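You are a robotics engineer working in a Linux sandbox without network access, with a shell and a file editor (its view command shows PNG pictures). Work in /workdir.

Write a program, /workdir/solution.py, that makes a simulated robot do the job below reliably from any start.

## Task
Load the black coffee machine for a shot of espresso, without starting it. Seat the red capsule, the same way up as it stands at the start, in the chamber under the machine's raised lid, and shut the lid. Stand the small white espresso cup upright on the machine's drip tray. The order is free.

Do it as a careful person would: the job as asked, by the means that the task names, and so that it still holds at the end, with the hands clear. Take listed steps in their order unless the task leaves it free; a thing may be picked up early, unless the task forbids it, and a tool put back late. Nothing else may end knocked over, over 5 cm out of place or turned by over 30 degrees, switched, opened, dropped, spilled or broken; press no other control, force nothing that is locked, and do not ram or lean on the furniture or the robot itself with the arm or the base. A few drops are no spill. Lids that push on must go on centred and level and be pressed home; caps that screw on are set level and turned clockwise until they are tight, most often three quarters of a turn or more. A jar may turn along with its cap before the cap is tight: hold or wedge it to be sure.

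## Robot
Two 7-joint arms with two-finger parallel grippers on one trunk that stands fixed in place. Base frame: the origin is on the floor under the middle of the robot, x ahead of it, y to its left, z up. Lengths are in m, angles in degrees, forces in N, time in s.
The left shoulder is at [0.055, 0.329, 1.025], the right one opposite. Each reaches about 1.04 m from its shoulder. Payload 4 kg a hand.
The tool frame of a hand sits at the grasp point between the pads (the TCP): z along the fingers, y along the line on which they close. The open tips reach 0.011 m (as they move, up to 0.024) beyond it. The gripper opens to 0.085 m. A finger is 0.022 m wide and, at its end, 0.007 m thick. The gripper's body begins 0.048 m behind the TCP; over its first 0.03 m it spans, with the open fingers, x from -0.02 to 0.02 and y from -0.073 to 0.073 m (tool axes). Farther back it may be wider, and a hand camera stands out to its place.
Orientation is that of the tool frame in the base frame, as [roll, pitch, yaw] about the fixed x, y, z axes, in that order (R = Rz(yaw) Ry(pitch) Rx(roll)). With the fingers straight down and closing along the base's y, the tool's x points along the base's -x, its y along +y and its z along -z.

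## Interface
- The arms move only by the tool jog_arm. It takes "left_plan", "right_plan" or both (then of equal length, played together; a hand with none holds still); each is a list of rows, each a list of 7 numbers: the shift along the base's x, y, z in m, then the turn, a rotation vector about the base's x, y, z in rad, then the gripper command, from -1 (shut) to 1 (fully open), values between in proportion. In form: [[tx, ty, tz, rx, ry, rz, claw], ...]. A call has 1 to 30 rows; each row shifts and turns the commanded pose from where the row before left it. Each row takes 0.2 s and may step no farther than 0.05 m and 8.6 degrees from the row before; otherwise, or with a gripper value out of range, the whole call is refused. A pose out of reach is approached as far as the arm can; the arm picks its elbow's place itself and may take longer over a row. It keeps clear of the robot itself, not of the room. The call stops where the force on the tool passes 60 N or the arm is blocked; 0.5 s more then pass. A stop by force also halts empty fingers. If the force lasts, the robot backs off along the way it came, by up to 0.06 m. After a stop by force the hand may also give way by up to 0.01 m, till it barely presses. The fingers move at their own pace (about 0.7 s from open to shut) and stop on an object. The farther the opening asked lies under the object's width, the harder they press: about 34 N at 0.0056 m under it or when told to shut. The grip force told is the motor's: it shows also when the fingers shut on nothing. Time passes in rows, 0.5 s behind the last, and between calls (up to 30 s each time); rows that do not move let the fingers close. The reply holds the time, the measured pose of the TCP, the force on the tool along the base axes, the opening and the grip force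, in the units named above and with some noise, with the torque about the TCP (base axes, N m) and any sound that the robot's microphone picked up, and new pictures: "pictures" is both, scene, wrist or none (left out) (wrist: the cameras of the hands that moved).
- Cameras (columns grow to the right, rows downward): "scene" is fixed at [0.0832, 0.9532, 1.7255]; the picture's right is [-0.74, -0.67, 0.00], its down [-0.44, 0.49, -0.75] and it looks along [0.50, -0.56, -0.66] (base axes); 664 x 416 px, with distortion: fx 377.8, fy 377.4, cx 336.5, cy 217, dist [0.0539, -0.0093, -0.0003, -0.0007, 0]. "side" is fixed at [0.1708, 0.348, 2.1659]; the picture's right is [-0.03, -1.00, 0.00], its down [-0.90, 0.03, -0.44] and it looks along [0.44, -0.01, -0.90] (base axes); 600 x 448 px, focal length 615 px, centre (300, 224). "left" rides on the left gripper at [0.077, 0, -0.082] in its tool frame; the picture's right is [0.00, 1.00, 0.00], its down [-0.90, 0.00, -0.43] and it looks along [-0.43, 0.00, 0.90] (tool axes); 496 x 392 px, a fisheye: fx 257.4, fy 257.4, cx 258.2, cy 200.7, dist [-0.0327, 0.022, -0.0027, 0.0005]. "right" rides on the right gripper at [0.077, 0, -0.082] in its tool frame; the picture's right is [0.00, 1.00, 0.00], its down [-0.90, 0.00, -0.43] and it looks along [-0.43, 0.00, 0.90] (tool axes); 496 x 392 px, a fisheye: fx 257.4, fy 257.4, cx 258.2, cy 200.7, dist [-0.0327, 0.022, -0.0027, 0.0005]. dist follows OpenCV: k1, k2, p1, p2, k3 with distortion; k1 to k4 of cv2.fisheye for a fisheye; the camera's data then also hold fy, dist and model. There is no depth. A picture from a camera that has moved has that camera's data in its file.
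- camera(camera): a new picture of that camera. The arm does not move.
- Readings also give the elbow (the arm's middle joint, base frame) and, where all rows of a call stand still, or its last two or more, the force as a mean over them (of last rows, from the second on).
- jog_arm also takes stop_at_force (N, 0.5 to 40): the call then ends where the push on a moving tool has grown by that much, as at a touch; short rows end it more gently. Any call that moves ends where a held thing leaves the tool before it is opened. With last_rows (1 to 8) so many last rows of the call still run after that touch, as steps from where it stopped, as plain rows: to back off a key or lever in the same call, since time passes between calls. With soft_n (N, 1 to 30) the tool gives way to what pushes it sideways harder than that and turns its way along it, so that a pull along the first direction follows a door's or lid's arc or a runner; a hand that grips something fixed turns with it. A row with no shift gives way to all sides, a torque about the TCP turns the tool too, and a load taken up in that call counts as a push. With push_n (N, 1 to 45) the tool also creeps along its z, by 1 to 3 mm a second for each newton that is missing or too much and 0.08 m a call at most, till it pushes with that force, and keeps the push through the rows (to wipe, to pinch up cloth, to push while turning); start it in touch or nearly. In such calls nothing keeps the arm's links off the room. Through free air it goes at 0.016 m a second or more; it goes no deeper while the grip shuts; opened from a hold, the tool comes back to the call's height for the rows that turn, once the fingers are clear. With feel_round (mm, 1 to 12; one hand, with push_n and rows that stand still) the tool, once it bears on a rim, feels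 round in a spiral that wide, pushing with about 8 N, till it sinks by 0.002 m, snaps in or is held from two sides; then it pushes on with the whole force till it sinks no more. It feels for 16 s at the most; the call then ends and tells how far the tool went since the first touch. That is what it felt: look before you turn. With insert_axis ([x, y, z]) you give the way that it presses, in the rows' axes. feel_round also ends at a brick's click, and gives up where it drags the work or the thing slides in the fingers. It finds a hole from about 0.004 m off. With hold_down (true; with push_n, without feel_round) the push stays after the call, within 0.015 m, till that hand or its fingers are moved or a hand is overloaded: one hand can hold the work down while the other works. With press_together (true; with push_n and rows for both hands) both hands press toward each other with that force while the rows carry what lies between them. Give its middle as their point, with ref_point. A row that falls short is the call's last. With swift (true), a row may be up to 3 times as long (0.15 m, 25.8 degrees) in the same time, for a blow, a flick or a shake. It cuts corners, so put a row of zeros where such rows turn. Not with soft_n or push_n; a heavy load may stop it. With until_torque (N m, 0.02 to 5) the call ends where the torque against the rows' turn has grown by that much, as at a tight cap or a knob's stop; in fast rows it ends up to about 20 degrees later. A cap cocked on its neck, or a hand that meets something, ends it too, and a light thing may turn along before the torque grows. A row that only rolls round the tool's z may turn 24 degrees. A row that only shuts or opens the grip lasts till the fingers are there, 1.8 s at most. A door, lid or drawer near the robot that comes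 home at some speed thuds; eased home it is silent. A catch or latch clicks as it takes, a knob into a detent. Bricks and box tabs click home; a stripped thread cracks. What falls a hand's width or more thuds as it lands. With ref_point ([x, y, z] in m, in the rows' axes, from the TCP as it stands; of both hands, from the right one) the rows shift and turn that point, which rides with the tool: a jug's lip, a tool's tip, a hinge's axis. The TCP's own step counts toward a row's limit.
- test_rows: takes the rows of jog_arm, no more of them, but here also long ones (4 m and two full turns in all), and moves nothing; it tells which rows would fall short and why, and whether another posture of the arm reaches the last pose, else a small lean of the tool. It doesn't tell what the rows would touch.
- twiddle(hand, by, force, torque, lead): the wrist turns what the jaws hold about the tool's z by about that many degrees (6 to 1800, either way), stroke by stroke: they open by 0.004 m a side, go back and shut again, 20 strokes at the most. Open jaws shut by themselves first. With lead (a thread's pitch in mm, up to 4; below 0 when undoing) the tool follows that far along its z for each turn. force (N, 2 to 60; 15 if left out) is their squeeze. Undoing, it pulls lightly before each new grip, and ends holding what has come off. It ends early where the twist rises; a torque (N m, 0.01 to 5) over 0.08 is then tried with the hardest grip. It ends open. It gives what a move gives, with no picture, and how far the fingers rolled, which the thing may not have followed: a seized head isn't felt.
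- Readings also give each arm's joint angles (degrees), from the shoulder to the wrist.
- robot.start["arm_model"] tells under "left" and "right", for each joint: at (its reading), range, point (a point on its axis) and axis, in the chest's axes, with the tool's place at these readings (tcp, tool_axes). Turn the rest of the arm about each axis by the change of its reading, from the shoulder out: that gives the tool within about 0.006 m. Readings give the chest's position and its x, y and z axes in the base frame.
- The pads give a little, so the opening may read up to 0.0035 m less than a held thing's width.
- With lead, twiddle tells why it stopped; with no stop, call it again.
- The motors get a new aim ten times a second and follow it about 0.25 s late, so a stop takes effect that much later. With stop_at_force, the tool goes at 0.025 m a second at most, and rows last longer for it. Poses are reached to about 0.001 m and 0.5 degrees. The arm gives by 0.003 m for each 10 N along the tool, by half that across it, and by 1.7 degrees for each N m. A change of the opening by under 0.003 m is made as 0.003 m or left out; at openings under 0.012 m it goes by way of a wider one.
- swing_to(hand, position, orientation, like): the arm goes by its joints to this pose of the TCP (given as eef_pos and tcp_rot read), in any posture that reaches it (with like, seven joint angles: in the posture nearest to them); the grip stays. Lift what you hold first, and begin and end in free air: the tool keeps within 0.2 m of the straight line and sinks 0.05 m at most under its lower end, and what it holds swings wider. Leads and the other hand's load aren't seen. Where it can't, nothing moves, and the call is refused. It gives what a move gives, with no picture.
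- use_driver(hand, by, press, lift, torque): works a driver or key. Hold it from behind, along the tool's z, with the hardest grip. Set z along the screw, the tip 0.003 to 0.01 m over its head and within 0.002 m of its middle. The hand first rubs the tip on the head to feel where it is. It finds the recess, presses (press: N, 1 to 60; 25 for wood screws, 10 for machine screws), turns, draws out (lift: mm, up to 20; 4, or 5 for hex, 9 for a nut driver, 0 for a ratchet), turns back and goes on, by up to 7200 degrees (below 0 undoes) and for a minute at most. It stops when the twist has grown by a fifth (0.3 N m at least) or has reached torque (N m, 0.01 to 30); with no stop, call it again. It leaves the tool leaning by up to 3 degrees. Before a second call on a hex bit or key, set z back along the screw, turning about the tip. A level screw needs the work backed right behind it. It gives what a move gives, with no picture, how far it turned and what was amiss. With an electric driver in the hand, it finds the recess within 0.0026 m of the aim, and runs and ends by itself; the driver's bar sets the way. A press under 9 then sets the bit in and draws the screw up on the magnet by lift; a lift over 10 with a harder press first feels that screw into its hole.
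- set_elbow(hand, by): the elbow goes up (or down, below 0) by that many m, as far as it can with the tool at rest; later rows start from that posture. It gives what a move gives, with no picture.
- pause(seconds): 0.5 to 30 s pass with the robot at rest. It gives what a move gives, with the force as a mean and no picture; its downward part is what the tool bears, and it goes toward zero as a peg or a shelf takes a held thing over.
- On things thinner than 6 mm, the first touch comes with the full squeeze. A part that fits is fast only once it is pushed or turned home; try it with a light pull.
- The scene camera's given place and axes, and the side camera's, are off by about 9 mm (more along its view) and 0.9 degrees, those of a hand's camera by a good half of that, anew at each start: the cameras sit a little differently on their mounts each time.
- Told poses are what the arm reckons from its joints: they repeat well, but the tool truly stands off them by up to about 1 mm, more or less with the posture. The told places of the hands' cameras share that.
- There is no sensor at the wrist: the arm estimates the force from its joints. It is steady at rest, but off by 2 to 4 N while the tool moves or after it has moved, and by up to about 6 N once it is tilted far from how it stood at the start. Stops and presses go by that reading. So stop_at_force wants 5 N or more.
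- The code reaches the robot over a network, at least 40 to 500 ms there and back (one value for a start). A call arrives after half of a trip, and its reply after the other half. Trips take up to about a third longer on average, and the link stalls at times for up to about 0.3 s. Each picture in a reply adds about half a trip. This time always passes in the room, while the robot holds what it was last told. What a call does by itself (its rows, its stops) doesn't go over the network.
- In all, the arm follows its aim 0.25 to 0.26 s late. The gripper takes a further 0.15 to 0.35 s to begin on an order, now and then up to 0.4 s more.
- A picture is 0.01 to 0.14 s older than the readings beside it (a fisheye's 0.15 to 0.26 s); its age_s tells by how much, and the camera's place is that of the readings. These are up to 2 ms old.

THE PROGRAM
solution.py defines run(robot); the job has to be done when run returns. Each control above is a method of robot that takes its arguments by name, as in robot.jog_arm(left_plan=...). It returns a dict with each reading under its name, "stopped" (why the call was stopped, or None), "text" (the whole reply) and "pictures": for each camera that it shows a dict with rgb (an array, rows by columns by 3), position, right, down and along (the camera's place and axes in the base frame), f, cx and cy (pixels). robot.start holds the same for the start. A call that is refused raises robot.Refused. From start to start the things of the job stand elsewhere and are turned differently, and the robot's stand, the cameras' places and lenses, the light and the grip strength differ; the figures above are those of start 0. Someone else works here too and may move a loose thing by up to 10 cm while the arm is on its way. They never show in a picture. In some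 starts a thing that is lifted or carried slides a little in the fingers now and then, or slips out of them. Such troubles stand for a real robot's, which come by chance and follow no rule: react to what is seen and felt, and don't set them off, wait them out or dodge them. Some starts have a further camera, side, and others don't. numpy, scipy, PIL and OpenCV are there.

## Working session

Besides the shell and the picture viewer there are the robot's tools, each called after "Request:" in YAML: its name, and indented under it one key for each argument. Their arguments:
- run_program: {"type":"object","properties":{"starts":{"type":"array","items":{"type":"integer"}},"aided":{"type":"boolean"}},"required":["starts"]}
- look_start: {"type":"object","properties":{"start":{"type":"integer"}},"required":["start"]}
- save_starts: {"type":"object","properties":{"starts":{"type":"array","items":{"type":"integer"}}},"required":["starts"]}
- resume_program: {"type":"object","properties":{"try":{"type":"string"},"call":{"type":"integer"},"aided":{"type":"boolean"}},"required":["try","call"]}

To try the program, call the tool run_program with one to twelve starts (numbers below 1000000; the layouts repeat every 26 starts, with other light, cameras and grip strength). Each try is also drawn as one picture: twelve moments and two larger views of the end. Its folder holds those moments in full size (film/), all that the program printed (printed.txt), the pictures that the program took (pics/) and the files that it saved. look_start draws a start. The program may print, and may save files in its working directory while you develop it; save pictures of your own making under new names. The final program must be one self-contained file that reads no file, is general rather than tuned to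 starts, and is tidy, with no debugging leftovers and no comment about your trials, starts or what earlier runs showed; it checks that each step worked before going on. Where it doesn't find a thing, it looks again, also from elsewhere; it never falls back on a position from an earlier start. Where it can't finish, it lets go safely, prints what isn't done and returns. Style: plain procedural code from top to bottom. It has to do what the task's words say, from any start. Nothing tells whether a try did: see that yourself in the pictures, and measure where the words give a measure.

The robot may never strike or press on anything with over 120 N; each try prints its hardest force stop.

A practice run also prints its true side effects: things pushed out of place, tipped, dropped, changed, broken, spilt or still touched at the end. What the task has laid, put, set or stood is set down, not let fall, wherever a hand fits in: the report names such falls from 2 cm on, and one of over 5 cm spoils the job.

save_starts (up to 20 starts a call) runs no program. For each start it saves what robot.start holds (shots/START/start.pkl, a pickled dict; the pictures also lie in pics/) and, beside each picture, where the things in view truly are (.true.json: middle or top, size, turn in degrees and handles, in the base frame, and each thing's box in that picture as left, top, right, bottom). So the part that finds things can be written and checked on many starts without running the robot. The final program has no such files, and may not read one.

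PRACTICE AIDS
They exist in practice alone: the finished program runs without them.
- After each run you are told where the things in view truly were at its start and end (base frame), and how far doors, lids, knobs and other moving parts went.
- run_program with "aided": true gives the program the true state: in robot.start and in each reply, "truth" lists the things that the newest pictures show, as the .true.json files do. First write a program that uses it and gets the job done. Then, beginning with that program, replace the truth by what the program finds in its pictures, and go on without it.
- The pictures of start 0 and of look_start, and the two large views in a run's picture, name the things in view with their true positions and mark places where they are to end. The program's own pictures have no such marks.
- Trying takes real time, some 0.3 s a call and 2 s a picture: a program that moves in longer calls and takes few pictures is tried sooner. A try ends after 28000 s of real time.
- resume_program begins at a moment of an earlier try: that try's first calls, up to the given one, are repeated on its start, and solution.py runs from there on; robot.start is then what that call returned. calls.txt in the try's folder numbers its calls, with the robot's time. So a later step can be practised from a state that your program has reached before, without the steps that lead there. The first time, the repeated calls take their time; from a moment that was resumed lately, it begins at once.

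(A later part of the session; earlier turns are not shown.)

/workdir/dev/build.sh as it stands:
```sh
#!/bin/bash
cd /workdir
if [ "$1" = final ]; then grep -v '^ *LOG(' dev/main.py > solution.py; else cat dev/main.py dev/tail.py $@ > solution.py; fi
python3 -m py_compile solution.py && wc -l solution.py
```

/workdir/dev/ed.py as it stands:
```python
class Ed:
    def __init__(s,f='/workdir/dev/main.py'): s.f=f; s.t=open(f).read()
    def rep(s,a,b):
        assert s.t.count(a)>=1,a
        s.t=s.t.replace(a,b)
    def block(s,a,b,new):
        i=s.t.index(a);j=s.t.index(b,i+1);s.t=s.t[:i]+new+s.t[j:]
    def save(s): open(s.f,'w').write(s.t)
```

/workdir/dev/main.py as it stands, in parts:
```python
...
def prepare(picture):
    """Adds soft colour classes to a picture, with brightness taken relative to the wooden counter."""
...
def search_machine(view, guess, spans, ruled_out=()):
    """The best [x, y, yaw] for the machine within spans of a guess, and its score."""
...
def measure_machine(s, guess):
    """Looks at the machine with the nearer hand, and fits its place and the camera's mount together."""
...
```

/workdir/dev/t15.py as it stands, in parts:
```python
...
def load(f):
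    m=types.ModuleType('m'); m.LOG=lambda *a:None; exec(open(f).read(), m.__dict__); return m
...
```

```bash
cd /workdir/dev; PYTHONPATH=. python3 - <<'EOF'
from ed import Ed
e=Ed()
e.rep('''def search_machine(view, guess, spans, ruled_out=()):
    """The best [x, y, yaw] for the machine within spans of a guess, and its score."""
''','''def search_machine(view, guess, spans, doubted=()):
    """The best [x, y, yaw] for the machine within spans of a guess, and its score. Doubted places count for less."""
''')
e.rep('''        for place in ruled_out:
            score[:, np.linalg.norm(spots[:, :2] - place[:2], axis=1) < 0.1] *= 0.1
''','''        for place in doubted:
            score[:, np.linalg.norm(spots[:, :2] - place[:2], axis=1) < 0.15] *= 0.3
''')
e.rep('''        s['ruled_out'].append(guess)
''','')
e.rep("ruled_out=[], failed=[]","failed=[]")
e.rep("agree < 15 * len(jobs)","agree < 19 * len(jobs)")
e.rep('''    robot = s['robot']
    for camera in ('scene', 'side', 'left', 'right'):''','''    robot, doubted = s['robot'], []
    for camera in ('scene', 'side', 'left', 'right'):''')
e.rep("s['ruled_out'])","doubted)")
e.rep('''        if score > 0.12 and measure_machine(s, guess):
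            return True
''','''        if score > 0.12:
            if measure_machine(s, guess):
                return True
            doubted.append(guess)
''')
e.save()
EOF
grep -n 'def find_machine' -A22 main.py
cat > t17.py <<'EOF'
import pickle, numpy as np, glob, types, json
from multiprocessing import Pool
m=types.ModuleType('m'); m.LOG=lambda *a:None; exec(open('main.py').read(), m.__dict__)
R=pickle.load(open('guesses.pkl','rb'))
for n,T,o in R:
    g,sc,_=o[1]
    if np.linalg.norm(g[:2]-T[:2])>.09 or np.linalg.norm(o[0][0][:2]-T[:2])>.09:
        st=pickle.load(open(f'../shots/{n}/start.pkl','rb'))
        g,sc=m.search_machine(m.prepare(st['pictures']['side']),[0.72,0,0],[0.42,0.9,80],[T+[.02,.26,0]] if T[1]>0 else [])
        print(n,np.round(g,2),round(sc,2),T)
EOF
python3 t17.py
```

```text
652:def find_machine(s):
653-    """Takes a first guess from a fixed camera or, failing that, from a raised hand's."""
654-    robot, doubted = s['robot'], []
655-    for camera in ('scene', 'side', 'left', 'right'):
656-        if camera not in robot.start['pictures']:
657-            continue
658-        if camera in ('left', 'right'):
659-            raise_hand(s, camera, [0, 0, 0])
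660-            move(s, [pose([0.38, 0.3 if camera == 'left' else -0.3, 1.25], 0, 55)])
661-        view = prepare(robot.camera(camera=camera)['pictures'][camera])
662-        guess, score = search_machine(view, [0.72, 0, 0], [0.42, 0.9, 80], doubted)
663-        LOG('guess', camera, guess, score)
664-        if score > 0.12:
665-            if measure_machine(s, guess):
666-                return True
667-            doubted.append(guess)
668-    return False
669-
670-
671-# ---------------------------------------------------------------- picking up
672-
673-def look_for(s, name):
674-    return (find_cup if name == 'cup' else find_capsule)(look(s), s[name])
27 [  0.45  -0.62 -55.94] 0.42 [  0.849  -0.453 -45.   ]
32 [  0.68  -0.   -83.7 ] 0.25 [0.821 0.38  0.   ]
36 [0.83 0.28 2.94] 0.64 [0.821 0.28  0.   ]
214 [ 0.83  0.37 -8.59] 0.29 [0.821 0.38  0.   ]
503 [ 6.800e-01  1.000e-02 -8.422e+01] 0.13 [0.821 0.38  0.   ]
519 [ 0.81  0.26 -9.84] 0.26 [0.821 0.28  0.   ]
524 [ 0.82  0.33 -2.23] 0.78 [0.821 0.33  0.   ]
526 [  0.66  -0.   -43.61] 0.18 [0.821 0.38  0.   ]
532 [0.83 0.3  5.76] 0.28 [0.821 0.28  0.   ]
542 [  0.82   0.33 -35.52] 0.07 [0.821 0.28  0.   ]
546 [ 0.67  0.05 -8.58] 0.27 [0.821 0.43  0.   ]
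550 [ 0.82  0.34 -4.24] 0.64 [0.821 0.33  0.   ]
552 [ 0.81  0.38 -1.54] 0.59 [0.821 0.38  0.   ]
558 [  0.84   0.33 -24.  ] 0.07 [0.821 0.28  0.   ]
```

```bash
cd /workdir/dev; PYTHONPATH=. python3 - <<'EOF'
from ed import Ed
e=Ed()
e.rep("for camera in ('scene', 'side', 'left', 'right'):","for camera in ('scene', 'left', 'right', 'side'):")
e.rep('''"""Takes a first guess from a fixed camera or, failing that, from a raised hand's."""''','''"""Takes a first guess from the scene camera or, failing that, from a raised hand's or the side camera."""''')
e.save()
EOF
cd /workdir; bash dev/build.sh final; awk 'length>120' solution.py; md5sum solution.py
```

```text
1040 solution.py
d9adda61593f68a839583c56d48e9ece  solution.py
```

Request:
run_program:
  starts: [550,220,221,222,223,224,225,226]

```text
start 550: the program ran to its end; ended at 135 s after 73 calls; force stops 0; side effects: none; picture: runs/034_start550/film.png
truly, at the start (base frame, m): coffee capsule middle [0.568, 0.402, 0.933], turned -13.0 degrees; capsule chamber top [0.821, 0.33, 1.11], turned 0.0 degrees; capsule lid middle [0.857, 0.33, 1.195], turned to 62.0 degrees (shut 0.0, open 80.0); espresso cup middle [0.603, 0.156, 0.949], turned -28.0 degrees; coffee machine drip tray top [0.812, 0.33, 0.936], turned 0.0 degrees; hob two zone key middle [0.624, -0.325, 0.926], slid to -0.0 (shut 0.0, open 0.002); hob three zone key middle [0.624, -0.365, 0.926], slid to -0.0 (shut 0.0, open 0.002); hob one zone key middle [0.624, -0.285, 0.926], slid to -0.0 (shut 0.0, open 0.002); hob four zone key middle [0.624, -0.405, 0.926], slid to -0.0 (shut 0.0, open 0.002); hob plus key middle [0.624, -0.225, 0.926], slid to -0.0 (shut 0.0, open 0.002); coffee capsule middle [0.645, 0.27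, 0.933], turned 0.0 degrees; hob minus key middle [0.624, -0.185, 0.926], slid to -0.0 (shut 0.0, open 0.002); oven temperature dial middle [0.564, -0.425, 0.82], turned to 0.0 degrees (shut 0.0, open 260.0); hob power key middle [0.624, -0.145, 0.926], slid to -0.0 (shut 0.0, open 0.002); oven mode dial middle [0.564, -0.085, 0.82], turned to 0.0 degrees (shut 0.0, open 270.0)
truly, at the end (base frame, m): coffee capsule middle [0.822, 0.33, 1.123], turned -6.0 degrees; capsule chamber top [0.821, 0.33, 1.11], turned 0.0 degrees; capsule lid middle [0.827, 0.33, 1.147], turned to -0.0 degrees (shut 0.0, open 80.0); espresso cup middle [0.819, 0.317, 0.965], turned -45.0 degrees; coffee machine drip tray top [0.812, 0.33, 0.936], turned 0.0 degrees; hob two zone key middle [0.624, -0.325, 0.926], slid to -0.0 (shut 0.0, open 0.002); hob three zone key middle [0.624, -0.365, 0.926], slid to -0.0 (shut 0.0, open 0.002); hob one zone key middle [0.624, -0.285, 0.926], slid to -0.0 (shut 0.0, open 0.002); hob four zone key middle [0.624, -0.405, 0.926], slid to -0.0 (shut 0.0, open 0.002); coffee capsule middle [0.645, 0.27, 0.933], turned 0.0 degrees; hob plus key middle [0.624, -0.225, 0.926], slid to -0.0 (shut 0.0, open 0.002); hob minus key middle [0.624, -0.185, 0.926], slid to -0.0 (shut 0.0, open 0.002); oven temperature dial middle [0.564, -0.425, 0.82], turned to 0.0 degrees (shut 0.0, open 260.0); hob power key middle [0.624, -0.145, 0.926], slid to -0.0 (shut 0.0, open 0.002); used capsule pot middle [0.8, 0.195, 0.995], turned 0.0 degrees; microwave power dial middle [0.76, 0.576, 1.114], turned to 180.0 degrees (shut 0.0, open 180.0)
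truly, parts that move: capsule lid turns from 0 (shut) to 80 (open) degrees: 62 at the start, -0 to 62 on the way, -0 at the end; hob two zone key slides from 0 (shut) to 2 (open) mm: -0 at the start, -0 to -0 on the way, -0 at the end; hob three zone key slides from 0 (shut) to 2 (open) mm: -0 at the start, -0 to -0 on the way, -0 at the end; hob one zone key slides from 0 (shut) to 2 (open) mm: -0 at the start, -0 to -0 on the way, -0 at the end; hob four zone key slides from 0 (shut) to 2 (open) mm: -0 at the start, -0 to -0 on the way, -0 at the end; hob plus key slides from 0 (shut) to 2 (open) mm: -0 at the start, -0 to -0 on the way, -0 at the end; hob minus key slides from 0 (shut) to 2 (open) mm: -0 at the start, -0 to -0 on the way, -0 at the end; oven temperature dial turns from 0 (shut) to 260 (open) degrees: 0 at the start, 0 to 0 on the way, 0 at the end
Done: cup on the tray, capsule seated, lid shut.

start 220: the program ran to its end; ended at 128 s after 68 calls; force stops 0; side effects: none; picture: runs/034_start220/film.png
truly, at the start (base frame, m): coffee capsule middle [0.654, 0.446, 0.933], turned 111.0 degrees; capsule chamber top [0.821, 0.28, 1.11], turned 0.0 degrees; capsule lid middle [0.857, 0.28, 1.195], turned to 62.0 degrees (shut 0.0, open 80.0); espresso cup middle [0.683, 0.123, 0.949], turned 118.0 degrees; coffee machine drip tray top [0.812, 0.28, 0.936], turned 0.0 degrees; hob one zone key middle [0.624, -0.335, 0.926], slid to -0.0 (shut 0.0, open 0.002); hob two zone key middle [0.624, -0.375, 0.926], slid to -0.0 (shut 0.0, open 0.002); hob plus key middle [0.624, -0.275, 0.926], slid to -0.0 (shut 0.0, open 0.002); hob three zone key middle [0.624, -0.415, 0.926], slid to -0.0 (shut 0.0, open 0.002); hob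 minus key middle [0.624, -0.235, 0.926], slid to -0.0 (shut 0.0, open 0.002); hob four zone key middle [0.624, -0.455, 0.926], slid to -0.0 (shut 0.0, open 0.002); hob power key middle [0.624, -0.195, 0.926], slid to -0.0 (shut 0.0, open 0.002); coffee capsule middle [0.645, 0.22, 0.933], turned 0.0 degrees; oven temperature dial middle [0.564, -0.475, 0.82], turned to 0.0 degrees (shut 0.0, open 260.0); oven mode dial middle [0.564, -0.135, 0.82], turned to 0.0 degrees (shut 0.0, open 270.0); microwave power dial middle [0.76, 0.526, 1.114], turned to 180.0 degrees (shut 0.0, open 180.0)
truly, at the end (base frame, m): coffee capsule middle [0.818, 0.279, 1.123], turned 99.0 degrees; capsule chamber top [0.821, 0.28, 1.11], turned 0.0 degrees; capsule lid middle [0.827, 0.28, 1.147], turned to -0.0 degrees (shut 0.0, open 80.0); espresso cup middle [0.791, 0.289, 0.965], turned 148.0 degrees; coffee machine drip tray top [0.812, 0.28, 0.936], turned 0.0 degrees; hob one zone key middle [0.624, -0.335, 0.926], slid to -0.0 (shut 0.0, open 0.002); hob two zone key middle [0.624, -0.375, 0.926], slid to -0.0 (shut 0.0, open 0.002); hob plus key middle [0.624, -0.275, 0.926], slid to -0.0 (shut 0.0, open 0.002); hob three zone key middle [0.624, -0.415, 0.926], slid to -0.0 (shut 0.0, open 0.002); coffee capsule middle [0.645, 0.22, 0.933], turned 0.0 degrees; hob minus key middle [0.624, -0.235, 0.926], slid to -0.0 (shut 0.0, open 0.002); hob four zone key middle [0.624, -0.455, 0.926], slid to -0.0 (shut 0.0, open 0.002); hob power key middle [0.624, -0.195, 0.926], slid to -0.0 (shut 0.0, open 0.002); oven temperature dial middle [0.564, -0.475, 0.82], turned to 0.0 degrees (shut 0.0, open 260.0); used capsule pot middle [0.8, 0.145, 0.995], turned 0.0 degrees; oven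 mode dial middle [0.564, -0.135, 0.82], turned to 0.0 degrees (shut 0.0, open 270.0)
truly, parts that move: capsule lid turns from 0 (shut) to 80 (open) degrees: 62 at the start, -0 to 62 on the way, -0 at the end; hob one zone key slides from 0 (shut) to 2 (open) mm: -0 at the start, -0 to -0 on the way, -0 at the end; hob two zone key slides from 0 (shut) to 2 (open) mm: -0 at the start, -0 to -0 on the way, -0 at the end; hob plus key slides from 0 (shut) to 2 (open) mm: -0 at the start, -0 to -0 on the way, -0 at the end; hob three zone key slides from 0 (shut) to 2 (open) mm: -0 at the start, -0 to -0 on the way, -0 at the end; hob minus key slides from 0 (shut) to 2 (open) mm: -0 at the start, -0 to -0 on the way, -0 at the end; hob four zone key slides from 0 (shut) to 2 (open) mm: -0 at the start, -0 to -0 on the way, -0 at the end; hob power key slides from 0 (shut) to 2 (open) mm: -0 at the start, -0 to -0 on the way, -0 at the end
Done: cup on the tray, capsule seated, lid shut.

start 221: the program ran to its end; ended at 224 s after 120 calls; force stops 0; side effects: espresso cup tipped; espresso cup was dropped, not set down; espresso cup was let fall 6 cm into its place; picture: runs/034_start221/film.png
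truly, at the start (base frame, m): coffee capsule middle [0.805, -0.114, 0.933], turned -70.0 degrees; capsule chamber top [0.849, -0.312, 1.11], turned -45.0 degrees; capsule lid middle [0.874, -0.337, 1.195], turned to 62.0 degrees (shut 0.0, open 80.0); espresso cup middle [0.509, -0.35, 0.949], turned 2.0 degrees; coffee machine drip tray top [0.843, -0.305, 0.936], turned -45.0 degrees; hob power key middle [0.374, -0.508, 0.926], slid to -0.0 (shut 0.0, open 0.002); hob minus key middle [0.346, -0.537, 0.926], slid to -0.0 (shut 0.0, open 0.002); hob plus key middle [0.317, -0.565, 0.926], slid to -0.0 (shut 0.0, open 0.002); oven mode dial middle [0.374, -0.423, 0.82], turned to 0.0 degrees (shut 0.0, open 270.0); hob one zone key middle [0.275, -0.607, 0.926], slid to -0.0 (shut 0.0, open 0.002); coffee capsule middle [0.682, -0.23, 0.933], turned -45.0 degrees; hob two zone key middle [0.247, -0.636, 0.926], slid to -0.0 (shut 0.0, open 0.002); used capsule pot middle [0.739, -0.392, 0.995], turned -45.0 degrees; hob three zone key middle [0.218, -0.664, 0.926], slid to -0.0 (shut 0.0, open 0.002); hob four zone key middle [0.19, -0.692, 0.926], slid to -0.0 (shut 0.0, open 0.002)
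truly, at the end (base frame, m): coffee capsule middle [0.849, -0.312, 1.123], turned -90.0 degrees; capsule chamber top [0.849, -0.312, 1.11], turned -45.0 degrees; capsule lid middle [0.853, -0.316, 1.147], turned to -0.0 degrees (shut 0.0, open 80.0); espresso cup middle [0.599, -0.338, 0.94], turned 29.0 degrees; coffee machine drip tray top [0.843, -0.305, 0.936], turned -45.0 degrees; used capsule pot middle [0.739, -0.392, 0.995], turned -45.0 degrees; coffee capsule middle [0.682, -0.23, 0.933], turned -45.0 degrees; oven mode dial middle [0.374, -0.423, 0.82], turned to 0.0 degrees (shut 0.0, open 270.0); kitchen roll middle [0.799, -0.516, 1.04], turned -45.0 degrees; kitchen roll holder middle [0.799, -0.516, 1.057], turned -45.0 degrees; hob minus key middle [0.346, -0.537, 0.926], slid to -0.0 (shut 0.0, open 0.002); capsule coffee machine middle [0.928, -0.391, 1.03], turned -135.0 degrees; coffee key middle [0.919, -0.382, 1.136], slid to -0.0 (shut 0.0, open 0.002); spatula middle [0.849, -0.616, 1.082], turned -180.0 degrees; slotted spoon middle [0.81, -0.658, 1.067], turned -90.0 degrees; hob one zone key middle [0.275, -0.607, 0.926], slid to -0.0 (shut 0.0, open 0.002)
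truly, parts that move: capsule lid turns from 0 (shut) to 80 (open) degrees: 62 at the start, -0 to 62 on the way, -0 at the end; hob power key slides from 0 (shut) to 2 (open) mm: -0 at the start, -0 to -0 on the way, -0 at the end; hob minus key slides from 0 (shut) to 2 (open) mm: -0 at the start, -0 to -0 on the way, -0 at the end; hob plus key slides from 0 (shut) to 2 (open) mm: -0 at the start, -0 to -0 on the way, -0 at the end; oven mode dial turns from 0 (shut) to 270 (open) degrees: 0 at the start, 0 to 0 on the way, 0 at the end; hob one zone key slides from 0 (shut) to 2 (open) mm: -0 at the start, -0 to -0 on the way, -0 at the end; hob two zone key slides from 0 (shut) to 2 (open) mm: -0 at the start, -0 to -0 on the way, -0 at the end; hob three zone key slides from 0 (shut) to 2 (open) mm: -0 at the start, -0 to -0 on the way, -0 at the end
The cup is not in the hand; looking for it again.
The cup is not in the hand; looking for it again.
The cup is not in the hand; looking for it again.
Not done: the cup is not on the tray.

start 222: the program ran to its end; ended at 123 s after 65 calls; force stops 0; side effects: none; picture: runs/034_start222/film.png
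truly, at the start (base frame, m): coffee capsule middle [0.703, -0.109, 0.933], turned -145.0 degrees; capsule chamber top [0.849, -0.312, 1.11], turned -45.0 degrees; capsule lid middle [0.874, -0.337, 1.195], turned to 62.0 degrees (shut 0.0, open 80.0); espresso cup middle [0.574, -0.314, 0.949], turned -28.0 degrees; coffee machine drip tray top [0.843, -0.305, 0.936], turned -45.0 degrees; hob power key middle [0.374, -0.508, 0.926], slid to -0.0 (shut 0.0, open 0.002); hob minus key middle [0.346, -0.537, 0.926], slid to -0.0 (shut 0.0, open 0.002); hob plus key middle [0.317, -0.565, 0.926], slid to -0.0 (shut 0.0, open 0.002); oven mode dial middle [0.374, -0.423, 0.82], turned to 0.0 degrees (shut 0.0, open 270.0); hob one zone key middle [0.275, -0.607, 0.926], slid to -0.0 (shut 0.0, open 0.002); coffee capsule middle [0.682, -0.23, 0.933], turned -45.0 degrees; hob two zone key middle [0.247, -0.636, 0.926], slid to -0.0 (shut 0.0, open 0.002); used capsule pot middle [0.739, -0.392, 0.995], turned -45.0 degrees; hob three zone key middle [0.218, -0.664, 0.926], slid to -0.0 (shut 0.0, open 0.002); hob four zone key middle [0.19, -0.692, 0.926], slid to -0.0 (shut 0.0, open 0.002)
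truly, at the end (base frame, m): coffee capsule middle [0.848, -0.312, 1.123], turned -162.0 degrees; capsule chamber top [0.849, -0.312, 1.11], turned -45.0 degrees; capsule lid middle [0.853, -0.316, 1.147], turned to -0.0 degrees (shut 0.0, open 80.0); espresso cup middle [0.857, -0.301, 0.965], turned 3.0 degrees; coffee machine drip tray top [0.843, -0.305, 0.936], turned -45.0 degrees; coffee capsule middle [0.682, -0.23, 0.933], turned -45.0 degrees; used capsule pot middle [0.739, -0.392, 0.995], turned -45.0 degrees; microwave power dial middle [0.981, -0.095, 1.114], turned to 180.0 degrees (shut 0.0, open 180.0)
truly, parts that move: capsule lid turns from 0 (shut) to 80 (open) degrees: 62 at the start, -0 to 62 on the way, -0 at the end; hob power key slides from 0 (shut) to 2 (open) mm: -0 at the start, -0 to -0 on the way, -0 at the end; hob minus key slides from 0 (shut) to 2 (open) mm: -0 at the start, -0 to -0 on the way, -0 at the end; hob plus key slides from 0 (shut) to 2 (open) mm: -0 at the start, -0 to -0 on the way, -0 at the end; oven mode dial turns from 0 (shut) to 270 (open) degrees: 0 at the start, 0 to 0 on the way, 0 at the end; hob one zone key slides from 0 (shut) to 2 (open) mm: -0 at the start, -0 to -0 on the way, -0 at the end; hob two zone key slides from 0 (shut) to 2 (open) mm: -0 at the start, -0 to -0 on the way, -0 at the end; hob three zone key slides from 0 (shut) to 2 (open) mm: -0 at the start, -0 to -0 on the way, -0 at the end
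Done: cup on the tray, capsule seated, lid shut.

start 223: the program ran to its end; ended at 133 s after 67 calls; force stops 0; side effects: none; picture: runs/034_start223/film.png
truly, at the start (base frame, m): coffee capsule middle [0.675, -0.204, 0.933], turned -114.0 degrees; capsule chamber top [0.779, -0.383, 1.11], turned -45.0 degrees; capsule lid middle [0.804, -0.408, 1.195], turned to 62.0 degrees (shut 0.0, open 80.0); espresso cup middle [0.528, -0.515, 0.949], turned -74.0 degrees; coffee machine drip tray top [0.772, -0.376, 0.936], turned -45.0 degrees; coffee capsule middle [0.612, -0.301, 0.933], turned -45.0 degrees; hob power key middle [0.303, -0.579, 0.926], slid to -0.0 (shut 0.0, open 0.002); used capsule pot middle [0.668, -0.463, 0.995], turned -45.0 degrees; hob minus key middle [0.275, -0.607, 0.926], slid to -0.0 (shut 0.0, open 0.002); oven mode dial middle [0.303, -0.494, 0.82], turned to 0.0 degrees (shut 0.0, open 270.0); hob plus key middle [0.247, -0.636, 0.926], slid to -0.0 (shut 0.0, open 0.002); hob one zone key middle [0.204, -0.678, 0.926], slid to -0.0 (shut 0.0, open 0.002); kitchen roll middle [0.728, -0.587, 1.04], turned -45.0 degrees
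truly, at the end (base frame, m): coffee capsule middle [0.779, -0.382, 1.123], turned -126.0 degrees; capsule chamber top [0.779, -0.383, 1.11], turned -45.0 degrees; capsule lid middle [0.783, -0.387, 1.147], turned to -0.0 degrees (shut 0.0, open 80.0); espresso cup middle [0.768, -0.383, 0.965], turned -75.0 degrees; coffee machine drip tray top [0.772, -0.376, 0.936], turned -45.0 degrees; coffee capsule middle [0.612, -0.301, 0.933], turned -45.0 degrees; used capsule pot middle [0.668, -0.463, 0.995], turned -45.0 degrees; microwave power dial middle [0.91, -0.165, 1.114], turned to 180.0 degrees (shut 0.0, open 180.0)
truly, parts that move: capsule lid turns from 0 (shut) to 80 (open) degrees: 62 at the start, -0 to 62 on the way, -0 at the end; hob power key slides from 0 (shut) to 2 (open) mm: -0 at the start, -0 to -0 on the way, -0 at the end; hob minus key slides from 0 (shut) to 2 (open) mm: -0 at the start, -0 to -0 on the way, -0 at the end; oven mode dial turns from 0 (shut) to 270 (open) degrees: 0 at the start, 0 to 0 on the way, 0 at the end; hob plus key slides from 0 (shut) to 2 (open) mm: -0 at the start, -0 to -0 on the way, -0 at the end; hob one zone key slides from 0 (shut) to 2 (open) mm: -0 at the start, -0 to -0 on the way, -0 at the end; microwave power dial turns from 0 (shut) to 180 (open) degrees: 180 at the start, 180 to 180 on the way, 180 at the end; microwave timer dial turns from 0 (shut) to 300 (open) degrees: -0 at the start, -0 to -0 on the way, -0 at the end
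Done: cup on the tray, capsule seated, lid shut.

start 224: the program ran to its end; ended at 138 s after 64 calls; force stops 0; side effects: none; picture: runs/034_start224/film.png
truly, at the start (base frame, m): coffee capsule middle [0.715, 0.467, 0.933], turned -119.0 degrees; capsule chamber top [0.821, 0.33, 1.11], turned 0.0 degrees; capsule lid middle [0.857, 0.33, 1.195], turned to 62.0 degrees (shut 0.0, open 80.0); espresso cup middle [0.626, 0.175, 0.949], turned 5.0 degrees; coffee machine drip tray top [0.812, 0.33, 0.936], turned 0.0 degrees; hob two zone key middle [0.624, -0.325, 0.926], slid to -0.0 (shut 0.0, open 0.002); hob three zone key middle [0.624, -0.365, 0.926], slid to -0.0 (shut 0.0, open 0.002); hob one zone key middle [0.624, -0.285, 0.926], slid to -0.0 (shut 0.0, open 0.002); hob four zone key middle [0.624, -0.405, 0.926], slid to -0.0 (shut 0.0, open 0.002); hob plus key middle [0.624, -0.225, 0.926], slid to -0.0 (shut 0.0, open 0.002); coffee capsule middle [0.645, 0.27, 0.933], turned 0.0 degrees; hob minus key middle [0.624, -0.185, 0.926], slid to -0.0 (shut 0.0, open 0.002); oven temperature dial middle [0.564, -0.425, 0.82], turned to 0.0 degrees (shut 0.0, open 260.0); hob power key middle [0.624, -0.145, 0.926], slid to -0.0 (shut 0.0, open 0.002); oven mode dial middle [0.564, -0.085, 0.82], turned to 0.0 degrees (shut 0.0, open 270.0)
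truly, at the end (base frame, m): coffee capsule middle [0.821, 0.33, 1.123], turned -121.0 degrees; capsule chamber top [0.821, 0.33, 1.11], turned 0.0 degrees; capsule lid middle [0.827, 0.33, 1.147], turned to -0.0 degrees (shut 0.0, open 80.0); espresso cup middle [0.821, 0.342, 0.965], turned 47.0 degrees; coffee machine drip tray top [0.812, 0.33, 0.936], turned 0.0 degrees; hob two zone key middle [0.624, -0.325, 0.926], slid to -0.0 (shut 0.0, open 0.002); hob three zone key middle [0.624, -0.365, 0.926], slid to -0.0 (shut 0.0, open 0.002); hob one zone key middle [0.624, -0.285, 0.926], slid to -0.0 (shut 0.0, open 0.002); hob four zone key middle [0.624, -0.405, 0.926], slid to -0.0 (shut 0.0, open 0.002); coffee capsule middle [0.645, 0.27, 0.933], turned 0.0 degrees; hob plus key middle [0.624, -0.225, 0.926], slid to -0.0 (shut 0.0, open 0.002); hob minus key middle [0.624, -0.185, 0.926], slid to -0.0 (shut 0.0, open 0.002); oven temperature dial middle [0.564, -0.425, 0.82], turned to 0.0 degrees (shut 0.0, open 260.0); hob power key middle [0.624, -0.145, 0.926], slid to -0.0 (shut 0.0, open 0.002); used capsule pot middle [0.8, 0.195, 0.995], turned 0.0 degrees; microwave power dial middle [0.76, 0.576, 1.114], turned to 180.0 degrees (shut 0.0, open 180.0)
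truly, parts that move: capsule lid turns from 0 (shut) to 80 (open) degrees: 62 at the start, -0 to 62 on the way, -0 at the end; hob two zone key slides from 0 (shut) to 2 (open) mm: -0 at the start, -0 to -0 on the way, -0 at the end; hob three zone key slides from 0 (shut) to 2 (open) mm: -0 at the start, -0 to -0 on the way, -0 at the end; hob one zone key slides from 0 (shut) to 2 (open) mm: -0 at the start, -0 to -0 on the way, -0 at the end; hob four zone key slides from 0 (shut) to 2 (open) mm: -0 at the start, -0 to -0 on the way, -0 at the end; hob plus key slides from 0 (shut) to 2 (open) mm: -0 at the start, -0 to -0 on the way, -0 at the end; hob minus key slides from 0 (shut) to 2 (open) mm: -0 at the start, -0 to -0 on the way, -0 at the end; oven temperature dial turns from 0 (shut) to 260 (open) degrees: 0 at the start, 0 to 0 on the way, 0 at the end
Done: cup on the tray, capsule seated, lid shut.

start 225: the program ran to its end; ended at 118 s after 65 calls; force stops 0; side effects: none; picture: runs/034_start225/film.png
truly, at the start (base frame, m): coffee capsule middle [0.663, 0.549, 0.933], turned 93.0 degrees; capsule chamber top [0.821, 0.38, 1.11], turned 0.0 degrees; capsule lid middle [0.857, 0.38, 1.195], turned to 62.0 degrees (shut 0.0, open 80.0); espresso cup middle [0.635, 0.201, 0.949], turned -149.0 degrees; coffee machine drip tray top [0.812, 0.38, 0.936], turned 0.0 degrees; hob four zone key middle [0.624, -0.355, 0.926], slid to -0.0 (shut 0.0, open 0.002); hob three zone key middle [0.624, -0.315, 0.926], slid to -0.0 (shut 0.0, open 0.002); hob two zone key middle [0.624, -0.275, 0.926], slid to -0.0 (shut 0.0, open 0.002); hob one zone key middle [0.624, -0.235, 0.926], slid to -0.0 (shut 0.0, open 0.002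); hob plus key middle [0.624, -0.175, 0.926], slid to -0.0 (shut 0.0, open 0.002); oven temperature dial middle [0.564, -0.375, 0.82], turned to 0.0 degrees (shut 0.0, open 260.0); hob minus key middle [0.624, -0.135, 0.926], slid to -0.0 (shut 0.0, open 0.002); tap spout middle [0.279, 1.017, 1.192], turned to 0.0 degrees (shut 0.0, open 60.0); hob power key middle [0.624, -0.095, 0.926], slid to -0.0 (shut 0.0, open 0.002)
truly, at the end (base frame, m): coffee capsule middle [0.821, 0.38, 1.123], turned 84.0 degrees; capsule chamber top [0.821, 0.38, 1.11], turned 0.0 degrees; capsule lid middle [0.827, 0.38, 1.147], turned to -0.0 degrees (shut 0.0, open 80.0); espresso cup middle [0.793, 0.371, 0.965], turned -150.0 degrees; coffee machine drip tray top [0.812, 0.38, 0.936], turned 0.0 degrees; hob four zone key middle [0.624, -0.355, 0.926], slid to -0.0 (shut 0.0, open 0.002); hob three zone key middle [0.624, -0.315, 0.926], slid to -0.0 (shut 0.0, open 0.002); hob two zone key middle [0.624, -0.275, 0.926], slid to -0.0 (shut 0.0, open 0.002); coffee capsule middle [0.645, 0.32, 0.933], turned 0.0 degrees; hob one zone key middle [0.624, -0.235, 0.926], slid to -0.0 (shut 0.0, open 0.002); hob plus key middle [0.624, -0.175, 0.926], slid to -0.0 (shut 0.0, open 0.002); oven temperature dial middle [0.564, -0.375, 0.82], turned to 0.0 degrees (shut 0.0, open 260.0); hob minus key middle [0.624, -0.135, 0.926], slid to -0.0 (shut 0.0, open 0.002); hob power key middle [0.624, -0.095, 0.926], slid to -0.0 (shut 0.0, open 0.002); used capsule pot middle [0.8, 0.245, 0.995], turned 0.0 degrees; microwave power dial middle [0.76, 0.626, 1.114], turned to 180.0 degrees (shut 0.0, open 180.0)
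truly, parts that move: capsule lid turns from 0 (shut) to 80 (open) degrees: 62 at the start, -0 to 62 on the way, -0 at the end; hob four zone key slides from 0 (shut) to 2 (open) mm: -0 at the start, -0 to -0 on the way, -0 at the end; hob three zone key slides from 0 (shut) to 2 (open) mm: -0 at the start, -0 to -0 on the way, -0 at the end; hob two zone key slides from 0 (shut) to 2 (open) mm: -0 at the start, -0 to -0 on the way, -0 at the end; hob one zone key slides from 0 (shut) to 2 (open) mm: -0 at the start, -0 to -0 on the way, -0 at the end; hob plus key slides from 0 (shut) to 2 (open) mm: -0 at the start, -0 to -0 on the way, -0 at the end; oven temperature dial turns from 0 (shut) to 260 (open) degrees: 0 at the start, 0 to 0 on the way, 0 at the end; hob minus key slides from 0 (shut) to 2 (open) mm: -0 at the start, -0 to -0 on the way, -0 at the end
Done: cup on the tray, capsule seated, lid shut.

start 226: the program ran to its end; ended at 144 s after 65 calls; force stops 0; side effects: none; picture: runs/034_start226/film.png
truly, at the start (base frame, m): coffee capsule middle [0.833, -0.205, 0.933], turned -48.0 degrees; capsule chamber top [0.814, -0.347, 1.11], turned -45.0 degrees; capsule lid middle [0.839, -0.372, 1.195], turned to 62.0 degrees (shut 0.0, open 80.0); espresso cup middle [0.54, -0.367, 0.949], turned -178.0 degrees; coffee machine drip tray top [0.808, -0.341, 0.936], turned -45.0 degrees; hob power key middle [0.339, -0.544, 0.926], slid to -0.0 (shut 0.0, open 0.002); hob minus key middle [0.31, -0.572, 0.926], slid to -0.0 (shut 0.0, open 0.002); oven mode dial middle [0.338, -0.459, 0.82], turned to 0.0 degrees (shut 0.0, open 270.0); coffee capsule middle [0.647, -0.265, 0.933], turned -45.0 degrees; hob plus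 key middle [0.282, -0.6, 0.926], slid to -0.0 (shut 0.0, open 0.002); used capsule pot middle [0.704, -0.428, 0.995], turned -45.0 degrees; hob one zone key middle [0.24, -0.643, 0.926], slid to -0.0 (shut 0.0, open 0.002); hob two zone key middle [0.211, -0.671, 0.926], slid to -0.0 (shut 0.0, open 0.002)
truly, at the end (base frame, m): coffee capsule middle [0.813, -0.348, 1.123], turned -55.0 degrees; capsule chamber top [0.814, -0.347, 1.11], turned -45.0 degrees; capsule lid middle [0.818, -0.351, 1.147], turned to -0.0 degrees (shut 0.0, open 80.0); espresso cup middle [0.785, -0.333, 0.965], turned 166.0 degrees; coffee machine drip tray top [0.808, -0.341, 0.936], turned -45.0 degrees; coffee capsule middle [0.647, -0.265, 0.933], turned -45.0 degrees; used capsule pot middle [0.704, -0.428, 0.995], turned -45.0 degrees; microwave power dial middle [0.945, -0.13, 1.114], turned to 180.0 degrees (shut 0.0, open 180.0)
truly, parts that move: capsule lid turns from 0 (shut) to 80 (open) degrees: 62 at the start, -0 to 62 on the way, -0 at the end; hob power key slides from 0 (shut) to 2 (open) mm: -0 at the start, -0 to -0 on the way, -0 at the end; hob minus key slides from 0 (shut) to 2 (open) mm: -0 at the start, -0 to -0 on the way, -0 at the end; oven mode dial turns from 0 (shut) to 270 (open) degrees: 0 at the start, 0 to 0 on the way, 0 at the end; hob plus key slides from 0 (shut) to 2 (open) mm: -0 at the start, -0 to -0 on the way, -0 at the end; hob one zone key slides from 0 (shut) to 2 (open) mm: -0 at the start, -0 to -0 on the way, -0 at the end; hob two zone key slides from 0 (shut) to 2 (open) mm: -0 at the start, -0 to -0 on the way, -0 at the end; microwave power dial turns from 0 (shut) to 180 (open) degrees: 180 at the start, 180 to 180 on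 the way, 180 at the end
Done: cup on the tray, capsule seated, lid shut.
```

```bash
cd /workdir; cat runs/034_start221/calls.txt | awk '{printf "%s:%s:%s ", $1,$2,substr($4,1,4)}'; python3 - <<'EOF'
import cv2, glob, numpy as np
fs=sorted(glob.glob('/workdir/runs/034_start221/pics/*.png'))[4:]
print(len(fs),[f.split('/')[-1][:3] for f in fs])
ims=[]
for f in fs[10:26]:
    im=cv2.resize(cv2.imread(f),(372,294)); cv2.putText(im,f.split('/')[-1][:-4],(4,16),0,.55,(0,255,0),2); ims.append(im)
cv2.imwrite('/workdir/dev/z.png',np.vstack([np.hstack(ims[i:i+4]) for i in range(0,16,4)]))
EOF
```

```text
1:0.1:came 2:7.2:jog_ 3:8.1:jog_ 4:11.8:jog_ 5:12.1:came 6:14.6:jog_ 7:14.8:came 8:17.4:jog_ 9:17.6:came 10:20.7:jog_ 11:20.9:came 12:21.8:test 13:23.7:jog_ 14:23.9:test 15:27.1:jog_ 16:27.2:came 17:30.3:jog_ 18:30.5:came 19:32.8:jog_ 20:34.5:jog_ 21:40.1:jog_ 22:40.4:came 23:42.6:jog_ 24:42.8:came 25:46.1:jog_ 26:47.8:jog_ 27:50.5:jog_ 28:50.8:came 29:52.8:jog_ 30:55.7:jog_ 31:56.0:came 32:56.7:test 33:61.2:jog_ 34:61.4:came 35:64.7:jog_ 36:64.9:came 37:67.4:jog_ 38:69.2:jog_ 39:70.9:jog_ 40:74.1:jog_ 41:74.3:came 42:75.0:test 43:78.2:jog_ 44:78.5:came 45:81.7:jog_ 46:81.9:came 47:84.1:jog_ 48:85.7:jog_ 49:87.4:jog_ 50:90.6:jog_ 51:90.8:came 52:91.5:test 53:94.6:jog_ 54:94.8:came 55:98.1:jog_ 56:98.3:came 57:101.1:jog_ 58:103.0:jog_ 59:105.8:jog_ 60:107.8:jog_ 61:110.5:jog_ 62:110.7:came 63:111.4:test 64:116.5:jog_ 65:116.8:came 66:121.8:jog_ 67:122.0:came 68:122.7:test 69:127.2:jog_ 70:127.4:came 71:130.0:jog_ 72:134.5:jog_ 73:136.8:jog_ 74:142.7:jog_ 75:144.5:jog_ 76:145.4:jog_ 77:148.0:jog_ 78:149.6:jog_ 79:151.1:jog_ 80:152.6:jog_ 81:154.1:jog_ 82:155.6:jog_ 83:157.2:jog_ 84:158.7:jog_ 85:160.4:jog_ 86:161.9:jog_ 87:165.2:jog_ 88:166.1:jog_ 89:169.3:jog_ 90:172.3:jog_ 91:174.4:jog_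 92:176.9:jog_ 93:177.1:came 94:177.8:test 95:181.0:jog_ 96:181.2:came 97:184.6:jog_ 98:184.8:came 99:185.6:test 100:188.7:jog_ 101:188.9:came 102:192.4:jog_ 103:192.6:came 104:193.3:test 105:197.2:jog_ 106:197.4:came 107:201.6:jog_ 108:201.8:came 109:202.5:test 110:207.2:jog_ 111:207.4:came 112:212.5:jog_ 113:212.7:came 114:215.7:jog_ 115:219.7:jog_ 116:219.9:came 117:220.5:test 118:223.9:jog_ 119:224.1:came 34 ['001', '006', '009', '011', '014', '020', '022', '028', '030', '035', '039', '043', '045', '052', '055', '058', '064', '068', '070', '078', '082', '084', '088', '116', '120', '122', '125', '128', '131', '133', '137', '139', '144', '147']
```

View /workdir/dev/z.png

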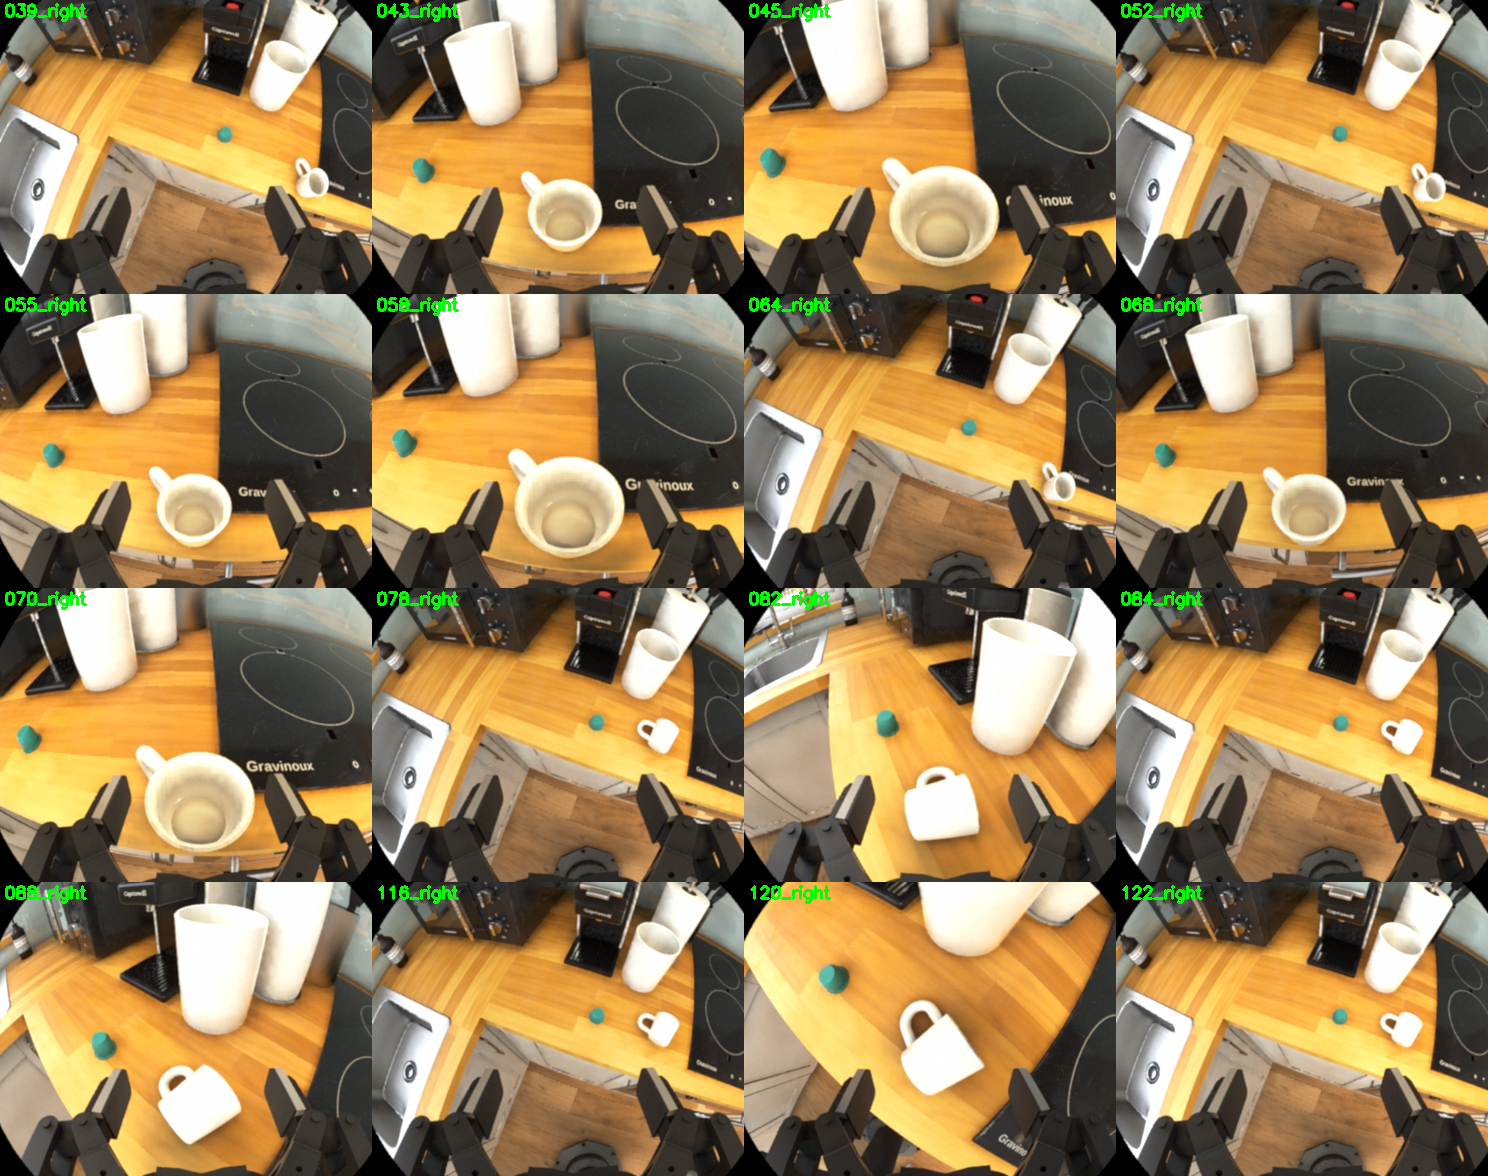

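```bash
cd /workdir; cp solution.py dev/final_v034.py; cp dev/main.py dev/main_v034.py; cat > solution.py <<'EOF'
import numpy as np, cv2
def run(robot):
    r = robot.start; ims = []
    def show(r):
        c = robot.camera(camera='right'); ims.append(c['pictures']['right']['rgb'])
        cup = [(t['centre'], t['tilt']) for t in c.get('truth', []) if t['name'] == 'espresso cup']
        print(r['right_eef_pos'], r['right_finger_gap'], r['right_finger_force'], r['right_ft_force'], cup, str(r['stopped'])[:150])
    show(r)
    g = 0.05 / 0.0425 - 1
    for k in range(5):
        r = robot.jog_arm(right_plan=[[0, 0, 0.008, 0, 0, 0, g]]); show(r)
    cv2.imwrite('lift.png', np.vstack([np.hstack(ims[:3]), np.hstack(ims[3:6])])[..., ::-1])
EOF
```

```text
(no output)
```

Request:
resume_program:
  try: "034_start221"
  call: 37
  aided: true

```text
start 221: the program ran to its end; ended at 74 s after 11 calls; force stops 0; side effects: none; picture: runs/035_start221/film.png
truly, at the start (base frame, m): coffee capsule middle [0.805, -0.114, 0.933], turned -70.0 degrees; capsule chamber top [0.849, -0.312, 1.11], turned -45.0 degrees; capsule lid middle [0.874, -0.337, 1.195], turned to 62.0 degrees (shut 0.0, open 80.0); espresso cup middle [0.509, -0.35, 0.949], turned 2.0 degrees; coffee machine drip tray top [0.843, -0.305, 0.936], turned -45.0 degrees; hob power key middle [0.374, -0.508, 0.926], slid to -0.0 (shut 0.0, open 0.002); hob minus key middle [0.346, -0.537, 0.926], slid to -0.0 (shut 0.0, open 0.002); hob plus key middle [0.317, -0.565, 0.926], slid to -0.0 (shut 0.0, open 0.002); oven mode dial middle [0.374, -0.423, 0.82], turned to 0.0 degrees (shut 0.0, open 270.0); hob one zone key middle [0.275, -0.607, 0.926], slid to -0.0 (shut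 0.0, open 0.002); coffee capsule middle [0.682, -0.23, 0.933], turned -45.0 degrees; hob two zone key middle [0.247, -0.636, 0.926], slid to -0.0 (shut 0.0, open 0.002); used capsule pot middle [0.739, -0.392, 0.995], turned -45.0 degrees; hob three zone key middle [0.218, -0.664, 0.926], slid to -0.0 (shut 0.0, open 0.002); hob four zone key middle [0.19, -0.692, 0.926], slid to -0.0 (shut 0.0, open 0.002)
truly, at the end (base frame, m): coffee capsule middle [0.849, -0.312, 1.123], turned -90.0 degrees; capsule chamber top [0.849, -0.312, 1.11], turned -45.0 degrees; capsule lid middle [0.874, -0.337, 1.195], turned to 62.0 degrees (shut 0.0, open 80.0); espresso cup middle [0.501, -0.342, 0.949], turned 6.0 degrees; coffee machine drip tray top [0.843, -0.305, 0.936], turned -45.0 degrees; hob power key middle [0.374, -0.508, 0.926], slid to -0.0 (shut 0.0, open 0.002); oven mode dial middle [0.374, -0.423, 0.82], turned to 0.0 degrees (shut 0.0, open 270.0); coffee capsule middle [0.682, -0.23, 0.933], turned -45.0 degrees; hob minus key middle [0.346, -0.537, 0.926], slid to -0.0 (shut 0.0, open 0.002); used capsule pot middle [0.739, -0.392, 0.995], turned -45.0 degrees; hob plus key middle [0.317, -0.565, 0.926], slid to -0.0 (shut 0.0, open 0.002); hob one zone key middle [0.275, -0.607, 0.926], slid to -0.0 (shut 0.0, open 0.002); kitchen roll middle [0.799, -0.516, 1.04], turned -45.0 degrees; kitchen roll holder middle [0.799, -0.516, 1.057], turned -45.0 degrees; hob two zone key middle [0.247, -0.636, 0.926], slid to -0.0 (shut 0.0, open 0.002); capsule coffee machine middle [0.928, -0.391, 1.03], turned -135.0 degrees
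truly, parts that move: capsule lid turns from 0 (shut) to 80 (open) degrees: 62 at the start, 62 to 62 on the way, 62 at the end; hob power key slides from 0 (shut) to 2 (open) mm: -0 at the start, -0 to -0 on the way, -0 at the end; hob minus key slides from 0 (shut) to 2 (open) mm: -0 at the start, -0 to -0 on the way, -0 at the end; hob plus key slides from 0 (shut) to 2 (open) mm: -0 at the start, -0 to -0 on the way, -0 at the end; oven mode dial turns from 0 (shut) to 270 (open) degrees: 0 at the start, 0 to 0 on the way, 0 at the end; hob one zone key slides from 0 (shut) to 2 (open) mm: -0 at the start, -0 to -0 on the way, -0 at the end; hob two zone key slides from 0 (shut) to 2 (open) mm: -0 at the start, -0 to -0 on the way, -0 at the end; hob three zone key slides from 0 (shut) to 2 (open) mm: -0 at the start, -0 to -0 on the way, -0 at the end
[0.4911, -0.3499, 0.975] 0.0592 33.5 [0.8, 2.8, 3.1] [([0.51, -0.349, 0.949], 0)] None
[0.491, -0.3498, 0.9832] 0.0592 33.6 [1.9, 1.1, 0.9] [([0.51, -0.349, 0.957], 0)] None
[0.491, -0.3503, 0.9915] 0.0592 33.5 [0.4, -0.3, -1.9] [([0.51, -0.35, 0.966], 0)] None
[0.4911, -0.3499, 0.9997] 0.0504 0.0 [0.6, 1.0, 1.2] [([0.501, -0.342, 0.949], 0)] stopped in row 1 (right hand): the held thing left the tool; the commanded pose is now the measured one
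[0.491, -0.3502, 1.0073] 0.0504 0.1 [0.6, 1.0, -0.2] [([0.501, -0.342, 0.949], 0)] None
[0.4909, -0.3503, 1.0156] 0.0504 0.1 [0.5, 2.2, 0.3] [([0.501, -0.342, 0.949], 0)] None
```

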